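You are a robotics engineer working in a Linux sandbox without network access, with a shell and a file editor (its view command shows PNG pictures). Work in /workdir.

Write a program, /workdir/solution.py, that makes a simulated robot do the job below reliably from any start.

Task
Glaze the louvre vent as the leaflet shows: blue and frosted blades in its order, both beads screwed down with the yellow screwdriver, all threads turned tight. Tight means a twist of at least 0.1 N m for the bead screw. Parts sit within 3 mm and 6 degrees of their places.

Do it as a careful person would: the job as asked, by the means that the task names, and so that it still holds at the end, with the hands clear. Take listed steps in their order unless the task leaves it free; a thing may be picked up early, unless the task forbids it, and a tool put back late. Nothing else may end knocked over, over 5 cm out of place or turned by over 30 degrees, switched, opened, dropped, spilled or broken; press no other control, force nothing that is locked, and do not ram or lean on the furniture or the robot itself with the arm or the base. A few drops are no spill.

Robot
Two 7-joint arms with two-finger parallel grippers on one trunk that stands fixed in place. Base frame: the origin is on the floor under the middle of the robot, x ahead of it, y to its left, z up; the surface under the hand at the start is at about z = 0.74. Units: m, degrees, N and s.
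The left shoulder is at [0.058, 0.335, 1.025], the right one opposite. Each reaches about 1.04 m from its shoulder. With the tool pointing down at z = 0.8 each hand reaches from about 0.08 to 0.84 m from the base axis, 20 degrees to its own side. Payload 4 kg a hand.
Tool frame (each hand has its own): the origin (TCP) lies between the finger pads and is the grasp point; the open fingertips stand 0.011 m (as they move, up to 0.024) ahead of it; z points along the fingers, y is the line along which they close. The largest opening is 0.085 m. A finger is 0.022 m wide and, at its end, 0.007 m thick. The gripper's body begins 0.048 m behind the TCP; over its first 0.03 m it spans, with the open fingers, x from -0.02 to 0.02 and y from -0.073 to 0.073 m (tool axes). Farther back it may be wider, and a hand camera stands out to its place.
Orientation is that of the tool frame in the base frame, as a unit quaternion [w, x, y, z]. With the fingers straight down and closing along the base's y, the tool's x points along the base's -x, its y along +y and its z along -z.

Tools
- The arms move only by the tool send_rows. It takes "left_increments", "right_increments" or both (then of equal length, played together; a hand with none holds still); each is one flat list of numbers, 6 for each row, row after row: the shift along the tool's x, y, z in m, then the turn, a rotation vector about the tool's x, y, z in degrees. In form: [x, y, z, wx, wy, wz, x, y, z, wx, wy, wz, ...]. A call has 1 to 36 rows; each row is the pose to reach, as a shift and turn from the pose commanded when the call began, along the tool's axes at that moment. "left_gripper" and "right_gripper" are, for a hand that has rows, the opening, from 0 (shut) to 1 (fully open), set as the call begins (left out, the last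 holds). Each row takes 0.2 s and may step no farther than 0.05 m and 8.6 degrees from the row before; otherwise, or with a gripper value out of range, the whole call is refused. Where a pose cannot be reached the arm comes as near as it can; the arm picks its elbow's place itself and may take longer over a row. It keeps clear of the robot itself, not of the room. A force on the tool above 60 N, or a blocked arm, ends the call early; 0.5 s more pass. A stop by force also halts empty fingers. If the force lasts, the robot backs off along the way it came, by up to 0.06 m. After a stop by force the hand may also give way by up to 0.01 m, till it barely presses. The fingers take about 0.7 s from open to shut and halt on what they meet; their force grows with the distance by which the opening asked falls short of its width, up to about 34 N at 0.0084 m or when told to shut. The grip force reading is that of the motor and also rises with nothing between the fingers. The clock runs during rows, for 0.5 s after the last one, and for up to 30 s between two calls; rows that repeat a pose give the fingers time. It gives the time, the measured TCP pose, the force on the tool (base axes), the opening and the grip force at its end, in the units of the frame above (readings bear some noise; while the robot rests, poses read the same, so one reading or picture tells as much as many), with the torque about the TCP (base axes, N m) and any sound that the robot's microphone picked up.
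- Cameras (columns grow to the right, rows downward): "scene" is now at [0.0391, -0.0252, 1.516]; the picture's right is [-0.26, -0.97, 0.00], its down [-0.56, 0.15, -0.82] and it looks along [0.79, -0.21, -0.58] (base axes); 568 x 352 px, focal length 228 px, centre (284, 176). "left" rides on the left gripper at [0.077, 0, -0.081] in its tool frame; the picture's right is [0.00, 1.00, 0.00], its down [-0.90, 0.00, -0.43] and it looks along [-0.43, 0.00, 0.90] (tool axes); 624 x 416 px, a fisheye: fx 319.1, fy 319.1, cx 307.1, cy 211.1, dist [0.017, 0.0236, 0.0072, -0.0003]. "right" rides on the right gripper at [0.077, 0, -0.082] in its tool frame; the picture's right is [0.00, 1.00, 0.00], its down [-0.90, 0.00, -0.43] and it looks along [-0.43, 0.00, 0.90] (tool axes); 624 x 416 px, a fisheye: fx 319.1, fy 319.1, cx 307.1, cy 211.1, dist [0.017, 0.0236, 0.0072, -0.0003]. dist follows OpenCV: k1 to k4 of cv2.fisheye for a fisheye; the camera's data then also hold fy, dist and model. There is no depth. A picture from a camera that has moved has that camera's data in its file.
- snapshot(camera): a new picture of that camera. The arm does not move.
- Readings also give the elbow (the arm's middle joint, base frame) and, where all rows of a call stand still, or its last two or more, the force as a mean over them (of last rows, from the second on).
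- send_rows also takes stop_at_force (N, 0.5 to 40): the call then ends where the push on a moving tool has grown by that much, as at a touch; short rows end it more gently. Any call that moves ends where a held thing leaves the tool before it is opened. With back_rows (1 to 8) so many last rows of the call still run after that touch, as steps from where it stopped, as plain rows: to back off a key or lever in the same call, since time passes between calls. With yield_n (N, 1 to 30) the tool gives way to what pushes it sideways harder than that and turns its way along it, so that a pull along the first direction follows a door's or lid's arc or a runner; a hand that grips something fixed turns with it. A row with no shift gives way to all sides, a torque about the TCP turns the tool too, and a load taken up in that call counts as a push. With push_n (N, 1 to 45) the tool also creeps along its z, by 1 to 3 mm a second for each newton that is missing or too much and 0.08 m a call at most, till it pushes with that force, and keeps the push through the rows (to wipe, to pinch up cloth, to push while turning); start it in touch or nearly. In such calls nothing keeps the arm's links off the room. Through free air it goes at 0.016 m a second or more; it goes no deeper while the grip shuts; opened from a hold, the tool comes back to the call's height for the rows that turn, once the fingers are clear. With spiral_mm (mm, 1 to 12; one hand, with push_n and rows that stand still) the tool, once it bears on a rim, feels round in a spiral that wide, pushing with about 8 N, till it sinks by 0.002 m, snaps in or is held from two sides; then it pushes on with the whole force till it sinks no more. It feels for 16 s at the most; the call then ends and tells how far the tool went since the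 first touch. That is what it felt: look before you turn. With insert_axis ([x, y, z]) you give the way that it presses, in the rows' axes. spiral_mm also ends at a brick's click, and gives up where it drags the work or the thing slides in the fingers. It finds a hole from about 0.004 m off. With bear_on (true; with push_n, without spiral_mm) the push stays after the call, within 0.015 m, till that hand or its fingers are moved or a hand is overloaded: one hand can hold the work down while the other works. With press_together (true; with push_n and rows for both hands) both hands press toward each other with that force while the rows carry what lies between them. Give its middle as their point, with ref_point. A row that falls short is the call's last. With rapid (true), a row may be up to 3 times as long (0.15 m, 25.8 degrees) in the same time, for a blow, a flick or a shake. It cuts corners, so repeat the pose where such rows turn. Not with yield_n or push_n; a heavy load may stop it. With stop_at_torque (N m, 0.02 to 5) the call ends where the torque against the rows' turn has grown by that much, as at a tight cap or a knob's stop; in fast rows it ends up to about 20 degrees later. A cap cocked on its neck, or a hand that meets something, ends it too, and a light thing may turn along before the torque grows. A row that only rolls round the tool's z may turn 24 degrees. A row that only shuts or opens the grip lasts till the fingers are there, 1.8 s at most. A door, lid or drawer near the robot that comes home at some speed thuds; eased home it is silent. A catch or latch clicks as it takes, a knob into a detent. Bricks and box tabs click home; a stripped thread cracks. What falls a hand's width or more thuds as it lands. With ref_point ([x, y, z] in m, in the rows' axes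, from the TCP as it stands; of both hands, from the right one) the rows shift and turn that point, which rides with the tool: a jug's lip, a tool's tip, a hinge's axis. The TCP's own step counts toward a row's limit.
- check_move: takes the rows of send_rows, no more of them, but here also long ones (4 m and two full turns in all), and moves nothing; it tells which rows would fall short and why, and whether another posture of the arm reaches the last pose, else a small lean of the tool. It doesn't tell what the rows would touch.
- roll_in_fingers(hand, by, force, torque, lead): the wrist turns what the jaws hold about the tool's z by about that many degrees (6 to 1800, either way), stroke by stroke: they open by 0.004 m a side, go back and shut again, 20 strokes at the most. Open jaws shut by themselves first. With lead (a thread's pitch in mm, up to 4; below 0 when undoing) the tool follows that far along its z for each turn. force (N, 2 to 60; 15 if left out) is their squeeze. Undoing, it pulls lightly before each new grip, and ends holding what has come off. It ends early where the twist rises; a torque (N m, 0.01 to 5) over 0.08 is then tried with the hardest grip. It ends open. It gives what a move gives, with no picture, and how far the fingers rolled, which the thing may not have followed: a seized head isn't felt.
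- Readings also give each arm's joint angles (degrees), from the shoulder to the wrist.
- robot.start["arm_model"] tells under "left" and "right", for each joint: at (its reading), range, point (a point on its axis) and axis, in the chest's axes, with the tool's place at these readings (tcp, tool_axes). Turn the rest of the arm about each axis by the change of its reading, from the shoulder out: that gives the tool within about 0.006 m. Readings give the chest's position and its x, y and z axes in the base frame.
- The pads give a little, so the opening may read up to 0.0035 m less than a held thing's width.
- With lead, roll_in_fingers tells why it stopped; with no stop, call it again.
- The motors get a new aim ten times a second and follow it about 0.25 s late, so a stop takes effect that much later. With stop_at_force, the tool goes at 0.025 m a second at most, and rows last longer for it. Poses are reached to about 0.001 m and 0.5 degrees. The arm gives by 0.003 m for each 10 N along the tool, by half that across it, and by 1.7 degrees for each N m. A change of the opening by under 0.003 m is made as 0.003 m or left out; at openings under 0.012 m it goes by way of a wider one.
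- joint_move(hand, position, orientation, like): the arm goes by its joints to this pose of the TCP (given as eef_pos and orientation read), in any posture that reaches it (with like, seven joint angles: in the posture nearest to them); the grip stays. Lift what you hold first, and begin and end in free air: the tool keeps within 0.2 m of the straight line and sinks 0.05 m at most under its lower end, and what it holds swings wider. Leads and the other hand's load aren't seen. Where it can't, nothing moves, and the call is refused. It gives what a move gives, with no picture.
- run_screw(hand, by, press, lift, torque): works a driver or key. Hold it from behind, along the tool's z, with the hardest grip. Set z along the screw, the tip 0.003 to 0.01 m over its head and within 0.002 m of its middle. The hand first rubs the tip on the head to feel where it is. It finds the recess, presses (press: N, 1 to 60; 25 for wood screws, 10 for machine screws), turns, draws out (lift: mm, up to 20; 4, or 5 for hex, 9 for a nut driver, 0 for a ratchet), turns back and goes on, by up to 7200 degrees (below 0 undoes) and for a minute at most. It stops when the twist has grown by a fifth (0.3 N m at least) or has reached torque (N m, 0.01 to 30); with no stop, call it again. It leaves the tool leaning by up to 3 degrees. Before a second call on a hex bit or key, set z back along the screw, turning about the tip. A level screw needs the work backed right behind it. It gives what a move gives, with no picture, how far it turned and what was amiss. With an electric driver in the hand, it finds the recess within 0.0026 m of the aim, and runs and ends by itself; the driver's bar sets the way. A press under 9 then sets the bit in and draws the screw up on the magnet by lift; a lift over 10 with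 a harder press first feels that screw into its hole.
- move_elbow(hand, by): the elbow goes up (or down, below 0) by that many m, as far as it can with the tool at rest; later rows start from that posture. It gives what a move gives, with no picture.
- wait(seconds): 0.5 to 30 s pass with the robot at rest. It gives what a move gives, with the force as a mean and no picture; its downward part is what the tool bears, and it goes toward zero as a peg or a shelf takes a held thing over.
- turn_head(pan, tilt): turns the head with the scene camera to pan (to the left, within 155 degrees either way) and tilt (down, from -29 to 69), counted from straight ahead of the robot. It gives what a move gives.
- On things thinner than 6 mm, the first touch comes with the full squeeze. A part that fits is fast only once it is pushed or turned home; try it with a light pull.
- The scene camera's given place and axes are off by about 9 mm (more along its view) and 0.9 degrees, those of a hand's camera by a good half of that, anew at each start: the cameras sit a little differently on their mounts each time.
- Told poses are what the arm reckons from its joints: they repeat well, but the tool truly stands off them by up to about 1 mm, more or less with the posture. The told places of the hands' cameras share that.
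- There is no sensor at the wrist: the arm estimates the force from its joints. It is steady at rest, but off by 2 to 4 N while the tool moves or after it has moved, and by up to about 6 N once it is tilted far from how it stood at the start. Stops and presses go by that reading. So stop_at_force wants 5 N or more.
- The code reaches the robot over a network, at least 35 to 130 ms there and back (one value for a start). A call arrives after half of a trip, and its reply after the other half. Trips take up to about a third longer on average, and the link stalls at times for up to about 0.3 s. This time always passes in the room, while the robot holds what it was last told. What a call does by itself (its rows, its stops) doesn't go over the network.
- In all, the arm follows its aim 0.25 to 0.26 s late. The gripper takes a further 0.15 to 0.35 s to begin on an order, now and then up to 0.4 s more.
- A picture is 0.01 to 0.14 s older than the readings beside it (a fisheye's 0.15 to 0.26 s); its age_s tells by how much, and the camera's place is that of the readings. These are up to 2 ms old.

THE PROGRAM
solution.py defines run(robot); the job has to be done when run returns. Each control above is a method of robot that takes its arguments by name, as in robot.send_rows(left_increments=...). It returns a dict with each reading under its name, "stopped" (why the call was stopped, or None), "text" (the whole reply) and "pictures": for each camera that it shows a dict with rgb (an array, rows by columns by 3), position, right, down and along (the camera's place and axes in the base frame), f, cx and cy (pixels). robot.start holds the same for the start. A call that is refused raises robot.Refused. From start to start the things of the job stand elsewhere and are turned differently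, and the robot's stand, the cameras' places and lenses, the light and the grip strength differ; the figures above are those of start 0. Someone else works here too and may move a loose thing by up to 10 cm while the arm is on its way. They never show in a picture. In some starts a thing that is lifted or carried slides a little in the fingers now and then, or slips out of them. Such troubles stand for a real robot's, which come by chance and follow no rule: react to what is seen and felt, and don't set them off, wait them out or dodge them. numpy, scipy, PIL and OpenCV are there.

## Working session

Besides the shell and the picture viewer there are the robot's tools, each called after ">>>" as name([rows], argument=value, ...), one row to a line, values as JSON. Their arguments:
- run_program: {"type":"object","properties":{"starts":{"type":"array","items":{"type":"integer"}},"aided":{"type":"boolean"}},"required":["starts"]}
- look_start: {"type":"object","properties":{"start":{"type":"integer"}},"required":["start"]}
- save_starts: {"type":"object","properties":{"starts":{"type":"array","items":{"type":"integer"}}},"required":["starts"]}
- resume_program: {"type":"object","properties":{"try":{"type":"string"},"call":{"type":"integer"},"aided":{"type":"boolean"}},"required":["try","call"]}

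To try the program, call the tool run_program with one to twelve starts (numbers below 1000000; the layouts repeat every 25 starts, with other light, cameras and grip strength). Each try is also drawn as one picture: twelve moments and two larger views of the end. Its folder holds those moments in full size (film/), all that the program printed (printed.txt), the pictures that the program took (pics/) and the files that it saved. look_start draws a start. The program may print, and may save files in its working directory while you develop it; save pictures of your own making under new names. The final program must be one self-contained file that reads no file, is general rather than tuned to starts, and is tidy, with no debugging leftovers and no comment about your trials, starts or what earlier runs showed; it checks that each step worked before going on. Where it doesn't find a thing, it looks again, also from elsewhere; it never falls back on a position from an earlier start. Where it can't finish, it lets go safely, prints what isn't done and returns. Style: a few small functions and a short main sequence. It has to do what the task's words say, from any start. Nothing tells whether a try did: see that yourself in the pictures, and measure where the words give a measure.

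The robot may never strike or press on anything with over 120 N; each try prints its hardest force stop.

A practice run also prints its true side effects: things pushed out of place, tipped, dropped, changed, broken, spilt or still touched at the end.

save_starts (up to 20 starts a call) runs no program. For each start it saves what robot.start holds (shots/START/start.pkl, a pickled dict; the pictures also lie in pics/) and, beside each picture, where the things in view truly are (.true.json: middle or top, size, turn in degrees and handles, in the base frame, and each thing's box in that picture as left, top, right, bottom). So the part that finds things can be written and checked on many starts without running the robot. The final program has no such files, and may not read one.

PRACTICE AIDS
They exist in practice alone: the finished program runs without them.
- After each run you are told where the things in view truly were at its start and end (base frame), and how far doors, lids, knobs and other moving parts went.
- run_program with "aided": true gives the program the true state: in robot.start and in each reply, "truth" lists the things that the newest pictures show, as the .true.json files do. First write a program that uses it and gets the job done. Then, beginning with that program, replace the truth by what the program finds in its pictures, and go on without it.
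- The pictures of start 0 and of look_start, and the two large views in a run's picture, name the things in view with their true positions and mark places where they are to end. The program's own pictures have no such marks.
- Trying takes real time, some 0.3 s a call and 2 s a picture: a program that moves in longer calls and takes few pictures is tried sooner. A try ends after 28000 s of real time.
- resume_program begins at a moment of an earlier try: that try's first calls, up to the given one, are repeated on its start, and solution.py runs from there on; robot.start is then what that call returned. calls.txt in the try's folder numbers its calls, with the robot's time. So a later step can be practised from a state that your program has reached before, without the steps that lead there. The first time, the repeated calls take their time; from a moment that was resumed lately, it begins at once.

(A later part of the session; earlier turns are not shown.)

```bash
cd /workdir && grep -v EXTRA runs/042_start147/notes.txt | head -70 | cut -c1-220; cat src/t_lean_main.py
```

```text
[0|0] wall 14:26:41
[0|0] K 0
[20|4] frame 0.9935 [0.0003 0.0466 0.    ] 0.5001
[47|21] calibrate right 29 0.1678 [-0.8643 -1.8371 -1.5051 -0.2356 -0.1922  0.1142  0.8199  2.5385 -0.1966] [0.7211 0.0492 0.819 ] 0.3035
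[62|23] leaflet [True, False, False, True, False, True]
[101|40] calibrate left 29 0.2322 [ 1.6453  2.4848 -5.0663 -0.3007 -0.1953  0.366   1.6214  1.7935 -0.5366] [0.7219 0.0484 0.819 ] -0.0365
[132|55] fallen 0.4796 [-0.0431  0.1842 -0.0524] [ 5.9994 -1.0333  0.6003] -0.6574 -0.4043
[142|59] fallen 0.7548 [-0.0265  0.4247 -0.0563] [-29.9932  -1.1481  -0.3765] -0.0859 -0.0815
[154|61] STOP stopped in row 7 (left hand): the arm was blocked; the commanded pose is now the measured one
[154|61] TROUBLE refetch stopped in row 7 (left hand): the arm was blocked; the commanded pose is now the measured one
[155|62] STOP stopped in row 3 (left hand): the arm was blocked; the commanded pose is now the measured one
[165|69] fallen 0.507 [-0.0412  0.1842 -0.0524] [ 5.9965 -1.0151  0.254 ] -0.6613 -0.3892
[175|73] fallen 0.7556 [-0.0265  0.4249 -0.057 ] [-29.9932  -1.1481  -0.3765] -0.0852 -0.0806
[187|75] STOP stopped in row 7 (left hand): the arm was blocked; the commanded pose is now the measured one
[187|75] TROUBLE refetch stopped in row 7 (left hand): the arm was blocked; the commanded pose is now the measured one
[188|76] STOP stopped in row 2 (left hand): the arm was blocked; the commanded pose is now the measured one
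[198|83] fallen 0.51 [-0.0416  0.1843 -0.0534] [ 5.9968 -1.0172  0.294 ] -0.6609 -0.3922
[208|87] fallen 0.7586 [-0.0265  0.4249 -0.057 ] [-30.9932  -1.1522  -0.3667] -0.0847 -0.0806
[220|89] STOP stopped in row 7 (left hand): the arm was blocked; the commanded pose is now the measured one
[220|89] TROUBLE refetch stopped in row 7 (left hand): the arm was blocked; the commanded pose is now the measured one
[226|95] bead -0.2 0.4812 [-0.0262 -0.2157 -0.046 ] 0.2254
[229|97] bead near 0.9962 [-0.0266 -0.2154 -0.0453] -0.0267 [ -0.7  39.7 -32.7  96.8  55.5  35.9 -63.8]
[240|103] bead held 0.6541 [-0.0005 -0.002  -0.0019] [0.     0.     0.6883]
[247|105] bead held 0.5329 [0.0002 0.     0.    ] [ 0.  0. -0.]
[247|105] holes 10 0.9998 [ 0.001  -0.0001  0.0002] 0.0
[251|108] bead down [0.     0.     0.0007] [-0.16  0.24  0.38] [  6.2  79.2 -69.6  23.3  48.8  71.9  66.6]
[256|112] bead seat 1 0.9937 [-0.0011 -0.0001  0.0019] -0.1961
[265|118] bead -0.2 0.2169 [ 0.051  -0.1603 -0.046 ] -7.3862
[265|118] bead -0.26 0.5226 [-0.0274 -0.2751 -0.046 ] -0.1116
[267|120] bead near 0.9981 [-0.0282 -0.275  -0.0456] 0.0845 [ -9.   38.2 -33.8 100.2  54.7  32.5 -58. ]
[279|126] bead held 0.8948 [-0.0017 -0.0023  0.0005] [-0.      0.      0.2383]
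[286|128] bead held 0.5147 [ 0.0005  0.     -0.    ] [ 0. -0. -0.]
[286|128] holes 0 0.9994 [-0.0001 -0.0002  0.0004] -0.2204
[291|131] STOP stopped in row 6 (right hand): the force on the tool changed by as much as was asked; the commanded pose now l
[291|131] bead down [0.0005 0.0004 0.0011] [ 0.58 -0.08  0.23] [ -7.7  70.7 -70.5  65.7  47.3  61.9  42.9]
[295|135] bead seat -1 0.9934 [-0.0001 -0.0001  0.0018] -0.084
[300|137] sight 0.6399
[300|137] driver 0.6031 0.113 [-0.05  -0.359 -0.049] 0.0 0.0
[314|140] driver near 0.5164 [-0.0475 -0.3585 -0.049 ] 0.0 [-15.1  55.9 -41.   61.2  34.5  73.9 158.4]
[345|153] sight 0.2893
[345|153] driver 0.5098 0.0799 [-0.045 -0.22  -0.049] 36.0 0.0
[347|155] sight 0.3893
[347|155] driver 0.5062 0.1058 [-0.016 -0.141 -0.049] -72.0 0.0
[352|159] leaning 0.5046 [-0.022 -0.145 -0.015] -72.0 20.0
[352|159] leaning 0.5691 [-0.022 -0.146 -0.019] -69.0 15.0
[352|159] driver 0.5044 0.2035 [-0.022 -0.146 -0.019] -69.0 -0.2588
[352|159] open grip [ 0.055  -0.0028  0.0106] [ -0.     -23.4947 178.4601] 0.0084
[364|162] driver near 0.5668 [-0.02   -0.1457 -0.0191] -70.0353 [ -9.3  56.7 -40.7  60.6  19.4  57.6  88.3]
[375|168] STOP stopped in row 7 (right hand): the force on the tool changed by as much as was asked; the commanded pose now l
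[389|174] sight 0.6713
[389|174] driver 0.5442 0.1402 [-0.064 -0.284 -0.049] -68.0 0.0
[391|176] sight 0.6663
[391|176] driver 0.5019 0.086 [-0.062 -0.287 -0.049] -68.0 0.0
[402|179] driver near 0.4889 [-0.0613 -0.2873 -0.049 ] -67.0 [ -8.3  55.2 -40.4  62.4  33.9  73.5  83.7]
[409|183] repicked 0.0336
[422|188] upright [-32.1  48.9 -44.2 126.3   8.8 -70.8  29. ]
[445|193] STOP stopped in row 7 (right hand): the force on the tool changed by as much as was asked; the commanded pose now l
[462|198] sight 0.6462
[462|198] driver 0.7145 0.1247 [-0.047 -0.36  -0.049] 0.0 0.0
[462|198] driver back [ 0.0005 -0.0015  0.    ] 0.0
[464|200] end wall 14:36:54 cpu 71.2399
def displace_driver(left, right, again, driver, k):
    if again:
        return
    driver.pick()
    x, y, z, yaw, pitch = [(-0.02, -0.15, 0.005, -70, 20), (-0.082, -0.06, 0.028, 10, 0), (-0.09, -0.25, -0.04, 85, -25), (-0.04, -0.145, 0.012, -100, 22)][k]
    goal = shift(x, y, z) @ turn(Z, yaw) @ turn(Y, pitch) @ DRIVER_GRIP
    right.settle(right.standoff(goal))
    right.source = goal
    right.put_down()
    right.withdraw()


def repick(left, right, again, driver):
    if not right.holding:
        driver.pick()
    note("repicked", right.gap)
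    right.point_ahead(shift(-0.02, -0.33, 0.23) @ turn(Z, 10) @ slanted(90))
    note("upright", right.joints)


def displace_blade(left, right, again, k):
    if again:
        return
    y, dx, dy, yaw, tilt = [(0.09, 0, 0.012, 0, -25), (-0.054, -0.12, 0.0, 80, 25), (0.054, 0, 0.1, 20, -25), (0.09, 0, 0.008, 3, -25)][k]
    edge = RACK @ shift(y=y) @ shift(z=-0.035) @ turn(X, -90)
    left.go(raised(edge @ PINCH, 0.05), grip=0.02)
    left.glide(edge @ PINCH, step=0.01)
    left.take("blade", GLASS)
    left.lift(0.04 if k in (0, 3) else 0.09)
    goal = RACK @ shift(dx, y + dy, [-0.045, -0.06, -0.075, -0.045][k]) @ turn(Z, yaw) @ turn(X, tilt) @ shift(z=0.035) @ turn(X, -90) @ PINCH
    if k in (1, 2):
        left.go(raised(goal, 0.1))
    else:
        left.go(shift(y=dy) @ left.aim)
    left.glide(goal, step=0.005, stop_at_force=8)
    left.grip(0.05)
    left.withdraw()


def refetch(left, right, again, k):
    global standing_blade
    standing_blade = lambda *a: None
    fit_blade(left, right, again, 0, [k in (1, 2)])


def run(robot):
    left, right = Arm(robot, "left"), Arm(robot, "right")
    order, driver, sides = [], Driver(right), SIDES.items()
    k = int(abs(robot.start["left_eef_pos"][0] * 1e4 + robot.start["right_eef_pos"][1] * 1e4)) % 4
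    steps = [("reading the leaflet", survey, order), ("displace blade", displace_blade, k), ("refetch", refetch, k),
             *((f"{name} bead", fit_bead, side) for side, name in sides),
             ("displace driver", displace_driver, driver, k), ("repick", repick, driver),
             ("putting the screwdriver back", return_driver, driver)]
    note("K", k)
    for step in steps:
        if not persist(left, right, *step):
            print("FAILED", step[0])
```

```bash
cd /workdir && cat src/b_see.py
```

```text
# ---------------------------------------------------------------- seeing

class View:
    """One fisheye picture. Colours are logarithms, so that differences do not depend on the light."""

    def __init__(self, picture, origin, mount):
        axes = Rotation.from_matrix(np.transpose([picture["right"], picture["down"], picture["along"]]))
        self.told = inv(origin) @ shift(*picture["position"]) @ spin(axes.as_rotvec(True))
        self.pose = self.told @ mount
        self.focus = np.array([picture["f"], picture["fy"]])
        self.centre = np.array([picture["cx"], picture["cy"]])
        self.lens = [*picture["dist"][::-1], 1.0]
        self.image = np.log(cv2.GaussianBlur(picture["rgb"].astype(np.float32), (0, 0), 0.6) + 10)

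    def project(self, points):
        local = carry(inv(self.pose), points)
        radius = np.hypot(local[..., :1], local[..., 1:2]) + 1e-12
        angle = np.arctan2(radius, local[..., 2:])
        return self.centre + self.focus * local[..., :2] / radius * angle * np.polyval(self.lens, angle ** 2)

    def colour(self, points):
        """The colours at a two-dimensional array of points; NaN outside the picture."""
        pixels = self.project(points).astype(np.float32)
        return cv2.remap(self.image, pixels, None, cv2.INTER_LINEAR, borderValue=(np.nan,) * 3)

    def flatten(self, pose, xs, ys):
        """The picture laid on the x-y plane of pose."""
        x, y = np.meshgrid(xs, ys)
        return self.colour(carry(pose, np.stack([x, y, 0 * x], axis=-1)))


class Stereo:
    """Several views in which an outline is fitted at once."""

    def __init__(self, views):
        self.views, self.pose, self.focus = views, views[0].pose, views[0].focus

    def colour(self, points):
        return np.hstack([view.colour(points) for view in self.views])


def redness(colour):
    return colour[..., 0] - colour[..., 1]


def blueness(colour):
    return colour[..., 2] - colour[..., 0]


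def yellowness(colour):
    return 2 * colour[..., 1] - colour[..., 0] - colour[..., 2]


def line(start, end, outward, room, pitch=0.005):
    """Outline samples (point, outward normal, room to either side) along a straight edge."""
    count = int(norm(np.subtract(end, start)) / pitch) + 1
    return [[*np.add(start, np.subtract(end, start) * (k + 0.5) / count), *outward, room] for k in range(count)]


def hole(x, y, z=0.0, radius=0.0025):
    angles = np.linspace(0, 2 * np.pi, 12, endpoint=False)
    return [[x + radius * c, y + radius * s, z, -c, -s, 0, radius] for c, s in zip(np.cos(angles), np.sin(angles))]


def rectangle(x, y, length, width, z=0.0):
    """The outline of a rectangle about (x, y); its short sides are sampled more densely."""
    (x0, x1), (y0, y1) = (x - length / 2, x + length / 2), (y - width / 2, y + width / 2)
    room = min(length, width) / 2
    along, across = np.clip([length / 14, width / 14], 0.0008, 0.005)
    return (line((x0, y0, z), (x0, y1, z), -X, room, across) + line((x1, y0, z), (x1, y1, z), X, room, across)
            + line((x0, y0, z), (x1, y0, z), -Y, room, along) + line((x0, y1, z), (x1, y1, z), Y, room, along))


def any_edge(inside, outside):
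    return np.tanh(norm(inside - outside, axis=-1) / 0.5)


def red_edge(inside, outside):
    return 0.5 * any_edge(inside, outside) + np.tanh((redness(inside) - redness(outside)) / 0.25)


def glass_edge(inside, outside):
    return np.tanh((blueness(inside) - blueness(outside)) / 0.5)


def edge_of(colour):
    """The contrast across the edge of a thing of that colour."""
    return lambda inside, outside: (0.5 * any_edge(inside, outside)
                                    + any_edge(outside, colour) - any_edge(inside, colour))


def fit(view, pose, outline, spans, contrast=any_edge, coarse=0.002, fine=0.00015):
    """Slides an outline along x, y and z and turns it about z, by up to spans, till the picture shows
    the most contrast across it. Returns the pose and that contrast."""
    outline, spans = np.array(outline), np.array(spans, float)
    points, normals, room = outline[:, :3], outline[:, 3:6], outline[:, 6:]
    pixel = norm(carry(pose, points.mean(axis=0)) - place(view.pose)) / view.focus[0]
    scale = np.array([1, 1, 2, np.degrees(1 / norm(points, axis=1).max())])
    step = coarse
    while True:
        counts = np.ceil(spans / scale / step)
        *shifts, turns = [np.linspace(-s, s, 2 * int(n) + 1) for s, n in zip(spans, counts)]
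        offsets = np.array(list(itertools.product(*shifts))) @ pose[:3, :3].T
        width = np.minimum(max(step, 1.2 * pixel), room)
        sides = points - normals * width, points + normals * width
        scores = np.array([np.nan_to_num(contrast(*[view.colour(carry(pose @ turn(Z, t), side) + offsets[:, None])
                                                    for side in sides])).mean(axis=1) for t in turns])
        which, where = np.unravel_index(np.argmax(scores), scores.shape)
        pose = shift(*offsets[where]) @ pose @ turn(Z, turns[which])
        if step <= fine:
            return pose, scores.max()
        spans, step = np.minimum(spans, scale * step * 0.99), step / 3


def best(findings):
    return max(findings, key=lambda finding: finding[1])


def cylinder(radius, top, bottom):
    angles = np.linspace(0, 2 * np.pi, 20, endpoint=False)
    return np.array([[radius * np.cos(a), radius * np.sin(a), z] for a in angles for z in (top, bottom)])


def brass(image, grain):
    """How much yellower than its surroundings each pixel is, from 0 to 1."""
    yellow = np.nan_to_num(yellowness(image))
    around = cv2.morphologyEx(cv2.GaussianBlur(yellow, (0, 0), 0.0007 / grain), cv2.MORPH_OPEN,
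                              np.ones((int(0.008 / grain) * 2 + 1,) * 2))
    return np.clip((yellow - around - 0.05) / 0.4, 0, 1)


def glare(image, grain):
    """How near each pixel is to the brightest ones, from 0 to 1."""
    green = np.nan_to_num(image[..., 1])
    return np.clip((green - np.percentile(green, 99.5) + 0.22) / 0.14, 0, 1)


def locate(views, plane, parts, turns, reach, feature=brass, hidden=(), grain=0.00025, rim=0.002):
    """Slides the silhouette of some convex parts, turned in each of the given ways, over the x-y plane
    till the feature is strongest within it and weakest on a rim round it. Returns pose and contrast.
    Hidden parts count neither way."""
    half = int((max(norm(part, axis=1).max() for part in parts) * 1.2 + 2 * rim) / grain)
    slide = int(reach / grain)
    steps = np.arange(-half - slide, half + slide + 1) * grain
    images = [np.float32(feature(view.flatten(plane, steps, steps), grain)) for view in views]
    disc = cv2.getStructuringElement(cv2.MORPH_ELLIPSE, (int(rim / grain) * 2 + 1,) * 2)

    def silhouette(view, pose, shapes):
        eye, mask = place(inv(plane) @ view.pose), np.zeros((2 * half + 1,) * 2, np.uint8)
        for points in (carry(pose, shape) for shape in shapes):
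            flat = eye[:2] + (points[:, :2] - eye[:2]) * eye[2] / (eye[2] - points[:, 2:])
            cv2.fillConvexPoly(mask, cv2.convexHull(np.int32((flat / grain + half) * 8)), 1, shift=3)
        return mask

    def scores(view, image, pose):
        inside = silhouette(view, pose, parts)
        around = cv2.dilate(inside, disc) > inside | silhouette(view, pose, hidden)
        return cv2.matchTemplate(image, np.float32(inside / inside.sum() - around / around.sum()), cv2.TM_CCORR)

    maps = np.array([np.mean([scores(*seen, pose) for seen in zip(views, images)], axis=0) for pose in turns])
    which, row, column = np.unravel_index(np.argmax(maps), maps.shape)
    return plane @ shift((column - slide) * grain, (row - slide) * grain) @ turns[which], maps.max()


# ---------------------------------------------------------------- frame and leaflet

def stile(side, top=0.0):
    return rectangle(side * STILE, 0, 0.028, 0.3, top) + 2 * hole(side * STILE, 0, top)


FRAME, FRAME_HOLES = stile(NEAR) + stile(FAR), hole(-STILE, 0) + hole(STILE, 0)
SIGHTS = (0.27, 0, 15, 15), (0.25, -20, 50, 12), (0.27, 5, 10, 48), (0.23, 45, -15, 30), (0.25, 55, 10, 25)


def frame_marks():
    """The frame's screw holes and stile ends, each with its outline about it."""
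    for x in (-STILE, STILE):
        yield (x, 0, 0), hole(0, 0)
        for end in (-1, 1):
            sides = [line((s * 0.014, 0, 0), (s * 0.014, -end * 0.02, 0), s * X, 0.01, 0.002) for s in (-1, 1)]
            yield (x, end * 0.15, 0), sides[0] + sides[1] + line((-0.013, 0, 0), (0.013, 0, 0), end * Y, 0.01, 0.0015)


def find_frame(arm):
    """Roughly by its outline, then by its two screw holes."""
    for y, lean in ((-0.15, 22), (0.0, 25), (-0.35, 15)):
        view = arm.look_from(shift(y=y) @ gaze(0.38, lean=lean), grip=OPEN)
        frame, _ = fit(view, shift(y=y), FRAME[::3], (0.2, 0.35, 0, 20), red_edge, coarse=0.011, fine=0.004)
        frame, score = fit(view, frame, FRAME_HOLES, (0.04, 0.025, 0.02, 4), coarse=0.0015, fine=0.0006)
        note("frame", score, place(frame), bearing(frame[:, 0]))
        if score > 0.8 and fit(view, frame, FRAME, (0.002, 0.002, 0.004, 0.5), red_edge)[1] > 0.28:
            return raised(frame, -frame[2, 3])
    raise Trouble("the frame is nowhere in sight")


def calibrate(arm):
    """Finds how the hand's camera sits on its mount, and the frame's pose, from several sides."""
    views = []
    for distance, yaw, roll, lean in SIGHTS:
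        views.append(arm.look_from(gaze(distance, -arm.sign * yaw, -arm.sign * roll, lean), grip=OPEN))
        arm.lift_elbow()
    unpack = lambda v: (shift(*v[:3] / 1000) @ spin(v[3:6]), shift(*v[6:8] / 1000) @ turn(Z, v[8]))
    doubt = np.array([5, 5, 8, 0.45, 0.45, 0.45, 20, 20, 2])

    def errors(values):
        mount, frame = unpack(values)
        for view in views:
            view.pose = view.told @ mount
        misses = [view.project(carry(frame, mark)) - pixel for view, mark, pixel in seen]
        return np.r_[np.ravel(misses) / 1.4, values / doubt]

    values = np.zeros(9)
    for span in (0.016, 0.004, 0.002):
        seen = []
        for view in views:
            frame, _ = fit(view, unpack(values)[1], FRAME, (span, span, span, 1), red_edge)
            for mark, outline in frame_marks():
                spot, score = fit(view, frame @ shift(*mark), outline, (0.003, 0.003, 0, 0), coarse=0.001)
                if score > 0.3:
                    seen.append((view, mark, view.project(place(spot))))
        if len(seen) < 12:
            raise Trouble(f"the {arm.side} camera does not see the frame clearly")
        values = least_squares(errors, values, loss="cauchy").x
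        miss = np.median(np.abs(errors(values)[:-9]))
    if len(seen) < 27 or miss > 1:
        note("calibrate BAD", len(seen), miss, values)
        raise Trouble(f"the {arm.side} camera's views of the frame disagree")
    arm.mount, frame = unpack(values)
    arm.rebase(frame)
    note("calibrate", arm.side, len(seen), miss, values, place(arm.origin), bearing(arm.origin[:, 0]))


def panel_order(image):
    """Which blades are blue, left to right, in the leaflet's view from above; None if it is not there."""
    image = cv2.blur(np.nan_to_num(image), (3, 3))
    ink = image - cv2.morphologyEx(image, cv2.MORPH_CLOSE, np.ones((131, 131)))
    dark = ink[..., 1] < -0.55
    blue, brown = dark & (blueness(ink) > 0.3), dark & (redness(ink) > 0.12)
    mask = cv2.morphologyEx(np.uint8(blue | brown), cv2.MORPH_CLOSE, np.ones((11, 3)))
    for contour in cv2.findContours(mask, cv2.RETR_LIST, cv2.CHAIN_APPROX_SIMPLE)[0]:
        hull = cv2.convexHull(contour)[:, 0]
        corners = np.float32([hull[np.argmax(hull @ way)] for way in ((-1, -1), (1, -1), (1, 1), (-1, 1))])
        if not 3000 < cv2.contourArea(corners) < 50000:
            continue
        warp = cv2.getPerspectiveTransform(corners, np.float32([(0, 0), (100, 0), (100, 50), (0, 50)]))
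        panel = cv2.warpPerspective(np.float32(np.dstack([blue, brown])), warp, (100, 50))
        stripes = np.array([panel[14:36, x - 3:x + 4].mean(axis=(0, 1)) for x in (13, 28, 43, 57, 72, 87)])
        order = stripes[:, 0] > 0.5
        rails = min(panel[2:5, 10:90, 1].mean(), panel[45:48, 10:90, 1].mean())
        if rails > 0.7 and np.abs(stripes[:, 0] - order).max() < 0.25 and order.sum() == 3:
            return order.tolist()


def read_leaflet(arm):
    for y, yaw in ((-0.25, 0), (-0.15, -25), (-0.15, 20), (-0.3, -20), (0.0, 30)):
        sheet = shift(-0.03, y, 0) @ turn(Z, yaw) @ shift(0.36, 0, 0.02)
        view = arm.look_from(sheet @ gaze(0.40, lean=55, dip=10), grip=OPEN)
        upright = sheet @ turn(Y, 15) @ turn(Z, -90) @ turn(X, -90)
        order = panel_order(view.flatten(upright, np.arange(-0.45, 0.45, 0.001), np.arange(-0.2, 0.3, 0.001)))
        note("leaflet", order)
        if order:
            return order
    raise Trouble("the leaflet cannot be read")
```

```bash
cd /workdir && cat src/d_beads.py src/e_screws.py
```

```text
# ---------------------------------------------------------------- beads
# A bead's axes: at the middle of its top face, x along it.

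BEAD_WIDTH, BORE = 0.028, 0.0032
BEAD_HOLES = hole(-0.11, 0) + hole(0.11, 0) + hole(0, 0, radius=BORE)
BEAD_IN_HAND = hole(-0.11, 0) + 4 * hole(0, 0, radius=BORE) + [
    sample for y in (-0.014, 0.014) for start, end in ((-0.12, -0.095), (-0.03, 0.06))
    for sample in line((start, y, 0), (end, y, 0), np.sign(y) * Y, 0.01, 0.004)]
BEAD = rectangle(0, 0, 0.3, BEAD_WIDTH) + BEAD_HOLES
CLASP = shift(-0.0625, 0, 0.018) @ slanted(25)  # the tool on a bead
# The offsets at which a part is tried where it sticks, nearest first.
PROBES = sorted(0.0013 * np.array(list(itertools.product((0, -1, 1), (0, -1, 1, -2, 2)))), key=norm)


def bead_seat(side, roll=0.0):
    """The bead on its stile, or rolled toward the robot on its near edge."""
    edge = BEAD_WIDTH / 2 * np.sin(np.radians(roll))
    return shift(side * STILE, 0, edge) @ turn(Y, -roll) @ shift(z=BEAD_TOP) @ turn(Z, 90)


def easy_roll(right, tool_at):
    """The least roll at which the hand is within its reach."""
    return next((roll for roll in range(0, 30, 2) if norm(right.reach(raised(tool_at(roll), 0.02))) < 0.72), 30)


def bead_on_stile(right, side):
    """The pose of a bead that lies on that stile, or None; and whether it is down on its pins."""
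    view = right.look_from(shift(side * STILE) @ turn(Y, -28) @ gaze(0.24, yaw=90), grip=OPEN)
    bead, score = fit(view, bead_seat(side), BEAD_HOLES, (0.024, 0.024, 0.009, 9), coarse=0.0015)
    off = inv(bead_seat(side)) @ bead
    note("bead seat", side, score, place(off), bearing(off[:, 0]))
    seated = score > 0.9 and norm(place(off)) < 0.0045 and abs(bearing(off[:, 0])) < 0.7
    return bead if score > 0.7 and bead[2, 3] > 0.006 else None, seated


def find_bead(right):
    """Looks where the beads are laid out, then wider for one that lies askew."""
    for x, y, lean, askew in ((-0.025, -0.27, 12, 24), (-0.05, -0.35, 25, 90), (0.02, -0.22, 18, 90)):
        view = right.look_from(shift(x, y, BOARD_TOP) @ gaze(0.36, lean=lean), grip=OPEN)
        for lane in np.arange(-0.2, -0.5, -0.06):
            bead = shift(-0.025, lane, -0.046)
            bead, _ = fit(view, bead, BEAD[::3], (0.12, 0.03, 0, askew), red_edge, coarse=0.009, fine=0.003)
            bead, score = fit(view, bead, BEAD, (0.008, 0.003, 0, 1), red_edge)
            note("bead", lane, score, place(bead), bearing(bead[:, 0]))
            if score > 0.34:
                return bead @ turn(Z, 180 * (bearing(bead[:, 0]) < -60))
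    raise Trouble("no bead is in sight")


def pick_bead(right, bead):
    clasp = lambda roll: shift(z=-BEAD_TOP / 2) @ turn(X, -roll) @ shift(z=BEAD_TOP / 2) @ CLASP
    grip = clasp(easy_roll(right, lambda roll: bead @ clasp(roll)))
    view = right.look_from(raised(bead @ grip, 0.085), grip=0.045)
    bead, score = fit(view, bead, BEAD_HOLES, (0.008, 0.008, 0.012, 1.5), coarse=0.0015)
    note("bead near", score, place(bead), bearing(bead[:, 0]), right.joints)
    if score < 0.6:
        raise Trouble("the bead is no longer where it was")
    right.go(raised(bead @ grip, 0.025))
    right.glide(bead @ grip, step=0.005, stop_at_force=8)
    right.take("bead", BEAD_WIDTH)
    right.lift(0.085 - bead[2, 3])


def measure_bead(right, pose, held, pitches, spans):
    """Brings the bead to pose and corrects how it lies in the hand. Also returns the picture."""
    view = right.look_from(pose @ inv(held))
    right.expect("bead", BEAD_WIDTH)
    guess, jaws = right.pose @ held, shift(*place(CLASP))
    wood = np.median(view.flatten(guess, np.linspace(-0.02, 0.03, 11), [-0.007, 0.007]), axis=(0, 1))
    ways = [guess @ jaws @ turn(Y, pitch) @ inv(jaws) for pitch in pitches]
    bead, score = best(fit(view, way, BEAD_IN_HAND, spans, edge_of(wood), coarse=0.0015) for way in ways)
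    note("bead held", score, place(inv(guess) @ bead), rotvec(inv(guess) @ bead))
    if score < 0.35:
        raise Trouble("the bead cannot be made out in the hand")
    return inv(right.pose) @ bead, view


def lower_bead(right, goal):
    """Sets the bead down on its pins, feeling round for them."""
    right.go(raised(goal, 0.025))
    for dx, dy in PROBES:
        right.go(shift(dx, dy, 0.014) @ goal, step=0.02)
        right.glide(shift(dx, dy, -0.003) @ goal, step=0.003, stop_at_force=6)
        note("bead down", place(right.pose) - place(goal), right.torque, right.joints)
        if right.pose[2, 3] < goal[2, 3] + 0.004:
            return
    raise Trouble("the bead does not go onto its pins")


def fit_bead(left, right, again, side):
    left.park()
    right.park()
    bead, seated = bead_on_stile(right, side) if again else (None, False)
    if seated:
        return
    pick_bead(right, find_bead(right) if bead is None else bead)
    over_frame = shift(-0.01, 0, 0.12) @ turn(Y, -20) @ turn(Z, 90)
    held, _ = measure_bead(right, over_frame, inv(CLASP), range(-9, 10), (0.015, 0.003, 0.005, 1.5))
    roll = easy_roll(right, lambda roll: bead_seat(side, roll) @ inv(held))
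    held, view = measure_bead(right, shift(-0.05 * side, 0, 0.03) @ bead_seat(side, roll), held, [0], (0.015, 0, 0, 0))
    holes = hole(-STILE, 0) + (hole(STILE, 0, BEAD_TOP, BORE) if side == NEAR else hole(STILE, 0))
    frame, score = fit(view, np.eye(4), holes, (0.005, 0.005, 0.004, 1.5), coarse=0.001)
    note("holes", roll, score, place(frame), bearing(frame[:, 0]))
    if score < 0.7:
        raise Trouble("the frame's holes cannot be made out")
    frame = raised(frame, -frame[2, 3])
    lower_bead(right, frame @ bead_seat(side, roll) @ inv(held))
    right.rebase(frame)
    right.grip(0.04)
    right.glide(right.aim @ shift(z=-0.04), step=0.02)
    if not bead_on_stile(right, side)[1]:
        raise Trouble("the bead does not lie on its pins")


# ---------------------------------------------------------------- screws
# A screw's axes: at the middle of its head's top, z from its tip to its head.

HEAD_WIDTH = 0.0105
HEAD, SHANK = cylinder(HEAD_WIDTH / 2, 0, -0.004), cylinder(0.0023, -0.004, -SCREW_LENGTH)
STANDING, LYING = shift(z=SCREW_LENGTH), shift(0.009, 0, 0.006) @ turn(Y, 78)
STANDING_GRIP = shift(-0.0015, 0, -0.0075) @ slanted(38) @ shift(*-FINGER_CORNER)
LYING_GRIP = shift(0.0036, 0, -0.0064) @ slanted(78) @ shift(*-FINGER_CORNER)
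APPROACHES = [turn(Z, yaw) for yaw in sorted(range(-90, 91, 15), key=abs)]
UPRIGHT = turn(X, -90)  # a screw or the driver in an upright plane

# What the fingers must keep clear of, each as the middle of its top and its half sizes.
FRAME_BOX = shift(z=BEAD_TOP), 0.11, 0.164
FIXTURES = [FRAME_BOX, (shift(-0.025, 0, BOARD_TOP), 0.165, 0.42), (shift(-0.025, 0.3, -0.04), 0.09, 0.11),
            (shift(-0.116, -0.246, -0.056), 0.005, 0.054), (shift(0.061, -0.246, -0.056), 0.005, 0.054),
            (shift(-0.141, -0.355, -0.052), 0.015, 0.04)]


def screw_seat(side, proud=0.008):
    return shift(side * STILE, 0, BEAD_TOP + proud)


def stands(screw):
    return screw[2, 2] > 0.7


def brass_spots(view, middle, grain=0.0007):
    """Where the picture shows brass things of a screw's size, other than in the beads."""
    steps = np.arange(-0.2, 0.2, grain)
    mask = np.uint8(brass(view.flatten(middle, steps, steps), grain) > 0.35)
    mask = cv2.morphologyEx(cv2.morphologyEx(mask, cv2.MORPH_OPEN, np.ones((3, 3))), cv2.MORPH_CLOSE, np.ones((7, 7)))
    _, _, sizes, centres = cv2.connectedComponentsWithStats(mask)
    beads = view.project([place(screw_seat(side)) for side in (FAR, NEAR)])
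    for size, centre in zip(sizes * grain, centres * grain + steps[0]):
        spot = carry(middle, [*centre, 0])
        in_bead = norm(beads - view.project(spot), axis=1).min() < 20
        if 4e-5 < size[4] * grain < 3e-4 and size[2:4].max() < 0.035 and not in_bead:
            yield spot


def distance(points, box):
    top, *half = box
    local = carry(inv(top), points)
    return np.maximum((np.abs(local[:, :2]) - half).max(axis=1), local[:, 2]).min()


def loose_screws(right, handle):
    """Searches the board and the table round it, and looks at each screw from two sides.
    Yellow on the screwdriver's handle is no screw."""
    ways = [STANDING] + [turn(Z, yaw) @ LYING for yaw in range(0, 360, 10)]
    for x, y in ((-0.13, -0.13), (-0.11, -0.38), (-0.14, -0.26), (0.03, -0.3), (-0.1, -0.52), (-0.14, 0.08),
                 (0.03, -0.48), (-0.23, -0.3), (-0.23, -0.05), (0.1, -0.24), (-0.1, -0.7), (-0.16, 0.22)):
        middle = shift(x, y, BOARD_TOP + 0.008)
        for spot in brass_spots(right.look_from(middle @ gaze(0.22, lean=8), grip=OPEN), middle):
            views = right.look_twice(spot, 0.21)
            screw, score = best(locate(views, shift(*spot[:2], floor), [HEAD, SHANK], ways, 0.02)
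                                for floor in (BOARD_TOP, TABLE_TOP))
            note("screw", spot, score, place(screw), screw[:3, 2])
            if score > 0.32 and distance([place(screw)], handle) > 0:
                yield screw


def find_screw(right, side, handle):
    """A loose screw. For the far bead, one that stands is best."""
    lying = None
    for screw in loose_screws(right, handle):
        if side == NEAR or stands(screw) or lying is not None and norm(place(screw) - place(lying)) > 0.008:
            return screw
        lying = screw
    if lying is None:
        raise Trouble("no screw is in sight")
    return lying


def close_up(view, plane, parts, turns):
    """Locates a screw from above, where its head may glare white."""
    return best(locate([view], plane, parts, turns, 0.006, feature) for feature in (brass, glare))


def room(right, tool, boxes, opening=0.022):
    """How far the open fingers stay from the boxes, or the arm from the end of its reach."""
    fingers = [(x, side * (opening / 2 + y), z) for x in np.linspace(-0.011, 0.011, 5) for side in (-1, 1)
               for y, z in ((0, 0.024), (0.007, 0.024), (0.009, 0.012), (0.011, 0), (0.017, -0.015), (0.029, -0.04))]
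    return min(right.spare(tool), *(distance(carry(tool, fingers), box) for box in boxes))


def lift_screw(right, tool, slack=0.0025):
    right.go(raised(tool, 0.02))
    right.glide(tool, step=0.004, stop_at_force=5)
    right.take("screw", HEAD_WIDTH, slack)
    right.lift(CARRY - tool[2, 3])


def pick_screw(right, screw, grip):
    """Has a close look at the screw and lifts it with the tool at grip."""
    rest, yaws = (STANDING, [0]) if stands(screw) else (LYING, range(-9, 10, 3))
    if not stands(screw):
        right.settle(right.standoff(screw @ grip))
    view = right.look_from(raised(screw @ grip, 0.1), raised(screw @ grip, 0.035), grip=0.022)
    screw, score = close_up(view, screw @ inv(rest), [HEAD, SHANK], [turn(Z, yaw) @ rest for yaw in yaws])
    note("screw near", score, place(screw), bearing(screw[:, 0]), right.joints)
    if score < 0.33:
        raise Trouble("the screw is no longer where it was")
    lift_screw(right, screw @ grip)


def pick_standing(right, screw, boxes):
    """Comes from the side that leaves most room."""
    ways = [screw @ way for way in APPROACHES]
    pick_screw(right, max(ways, key=lambda way: min(room(right, way @ STANDING_GRIP, boxes), 0.003)), STANDING_GRIP)


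def move_into_open(right, screw, boxes):
    """Takes a screw that lies hemmed in or far out in whichever way the hand can, and lays it where the beads were."""
    middle = shift(*place(screw @ inv(LYING)))
    pinches = [shift(x, 0, 0.0016) @ slanted(lean) @ shift(*-FINGER_CORNER)
               for x, lean in ((-0.011, 0), (-0.004, 0), (-0.018, 0), (-0.005, 15), (-0.003, 30))]
    ways = [(middle @ way @ pinch, pinch) for pinch in pinches for way in APPROACHES]
    tool, pinch = max(ways, key=lambda way: min(room(right, raised(way[0], 0.004), boxes), 0.004))
    note("pinch", place(tool), bearing(tool[:, 0]), tool[:3, 2], room(right, raised(tool, 0.004), boxes))
    right.settle(right.standoff(tool))
    right.go(raised(tool, 0.1), grip=0.026)
    lift_screw(right, tool, 0.009)
    right.source = shift(-0.05, -0.26, BOARD_TOP) @ pinch
    right.put_down()
    right.withdraw()


def fetch_screw(right, side):
    """Lifts a loose screw by its head. Returns the tool's pose on it."""
    handle = find_driver(right) @ shift(0.02, 0, 0.016), 0.055, 0.017
    screw, boxes = find_screw(right, side, handle), FIXTURES + [handle]
    note("room", room(right, screw @ LYING_GRIP, boxes))
    if not stands(screw) and room(right, screw @ LYING_GRIP, boxes) < -0.001:
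        move_into_open(right, screw, boxes)
        screw = find_screw(right, side, handle)
    if stands(screw):
        pick_standing(right, screw, boxes)
        return STANDING_GRIP
    pick_screw(right, screw, LYING_GRIP)
    return LYING_GRIP


def side_view(left, side):
    """The left camera's picture, and the upright plane through the screw's hole that faces it."""
    view, mouth = left.look(), screw_seat(side, 0)
    return view, mouth @ turn(Z, bearing(place(mouth) - place(view.pose)) - 90) @ turn(X, 90)


def watch(left, side, yaw=0):
    """Looks at a screw's hole from the left, and from yaw degrees nearer the robot. The wrist follows only so far."""
    eye = screw_seat(side, 0) @ turn(Z, yaw) @ shift(-0.0044, 0.1876, 0.1012) @ turn(Z, min(15 - yaw, 0))
    left.go(eye @ turn(X, -70) @ slanted(25) @ shift(-0.077, 0, 0.081), grip=0.03, rest=2)
    return side_view(left, side)


def find_head(view, plane):
    """The top of the head of the screw in the hole, in the plane's axes; None if there is none."""
    head, score = locate([view], plane @ shift(y=0.006), [HEAD], [UPRIGHT], 0.006,
                         hidden=[cylinder(0.003, 0.02, -0.02)], grain=0.0002)
    note("head", score, place(inv(plane) @ head)) if score < 0.4 else None
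    return place(inv(plane) @ head) if score > 0.15 else None


def screw_is_in(left, side):
    head = find_head(*watch(left, side))
    note("screw in", head)
    left.park()
    return head is not None and abs(head[0]) < 0.004 and head[1] < 0.0115


def aim_screw(left, right, side, hover, grip):
    """The tool's pose with the screw's tip at the hole. The right camera lines it up along the bead,
    the left one across."""
    view = right.look_from(shift(x=-0.035) @ hover @ grip)
    right.expect("screw", HEAD_WIDTH)
    mouth, score = fit(view, screw_seat(side, 0), hole(0, 0, radius=BORE), (0.006, 0.006, 0, 0), coarse=0.001)
    head, head_score = close_up(view, right.pose @ inv(grip), [HEAD], [np.eye(4)])
    along = mouth[1, 3] - head[1, 3] + (right.pose @ inv(grip))[1, 3]
    note("aim right", score, place(mouth), head_score, place(inv(right.pose @ inv(grip)) @ head), right.joints)
    right.go(shift(y=along) @ hover @ grip, step=0.02)
    view, plane = watch(left, side)
    mouth, mouth_score = fit(view, screw_seat(side, 0), hole(0, 0, radius=BORE), (0.005, 0, 0.003, 0), coarse=0.001)
    tip, tip_score = locate([view], plane @ shift(y=0.008), [cylinder(0.0023, 0.008, 0)], [UPRIGHT], 0.007,
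                            hidden=[cylinder(0.006, 0.02, 0.008)], grain=0.0002)
    note("aim left", mouth_score, place(mouth), tip_score, place(tip), left.joints)
    if min(score, mouth_score) < 0.35 or min(head_score, tip_score) < 0.15:
        raise Trouble("the screw and its hole cannot be made out")
    return shift(*(place(mouth) - place(tip)) * [1, 0, 1]) @ right.pose


def insert_screw(left, right, side, grip):
    hover = screw_seat(side, SCREW_LENGTH + 0.008) @ turn(Z, 10)
    if grip is LYING_GRIP:
        right.point_ahead(shift(0.04, -0.3, 0.05) @ hover @ grip)
    if right.pose[1, 3] < -0.18:
        right.go(shift(-0.02, -0.18, 0.02) @ hover @ grip)  # round the open blades, where a screw would be lost
    right.go(shift(-0.035, 0, 0.02) @ hover @ grip)
    mouth = aim_screw(left, right, side, hover, grip)
    for dx, dy in PROBES:
        right.go(shift(dx, dy, 0.004) @ mouth)
        right.glide(shift(dx, dy, -0.008) @ mouth, step=0.002, stop_at_force=5)
        note("screw down", place(right.pose) - place(mouth), right.gap)
        if right.pose[2, 3] < mouth[2, 3] - 0.005:
            break
    else:
        raise Trouble("the screw does not go into its hole")
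    right.grip(0.02)
    right.go(raised(right.pose, 0.05), step=0.02)
    if not screw_is_in(left, side):
        raise Trouble("the screw does not stand in its hole")
    if grip is LYING_GRIP:
        right.withdraw()


def fit_screw(left, right, again, side):
    """A screw that lies can be stood up only at the near bead; from there it can be moved on."""
    if again and screw_is_in(left, side):
        return
    right.park()
    if not (again and side == FAR and screw_is_in(left, NEAR)):
        grip = fetch_screw(right, side)
        if side == NEAR or grip is STANDING_GRIP:
            return insert_screw(left, right, side, grip)
        insert_screw(left, right, NEAR, grip)
    pick_standing(right, screw_seat(NEAR), [FRAME_BOX])
    insert_screw(left, right, FAR, STANDING_GRIP)
```

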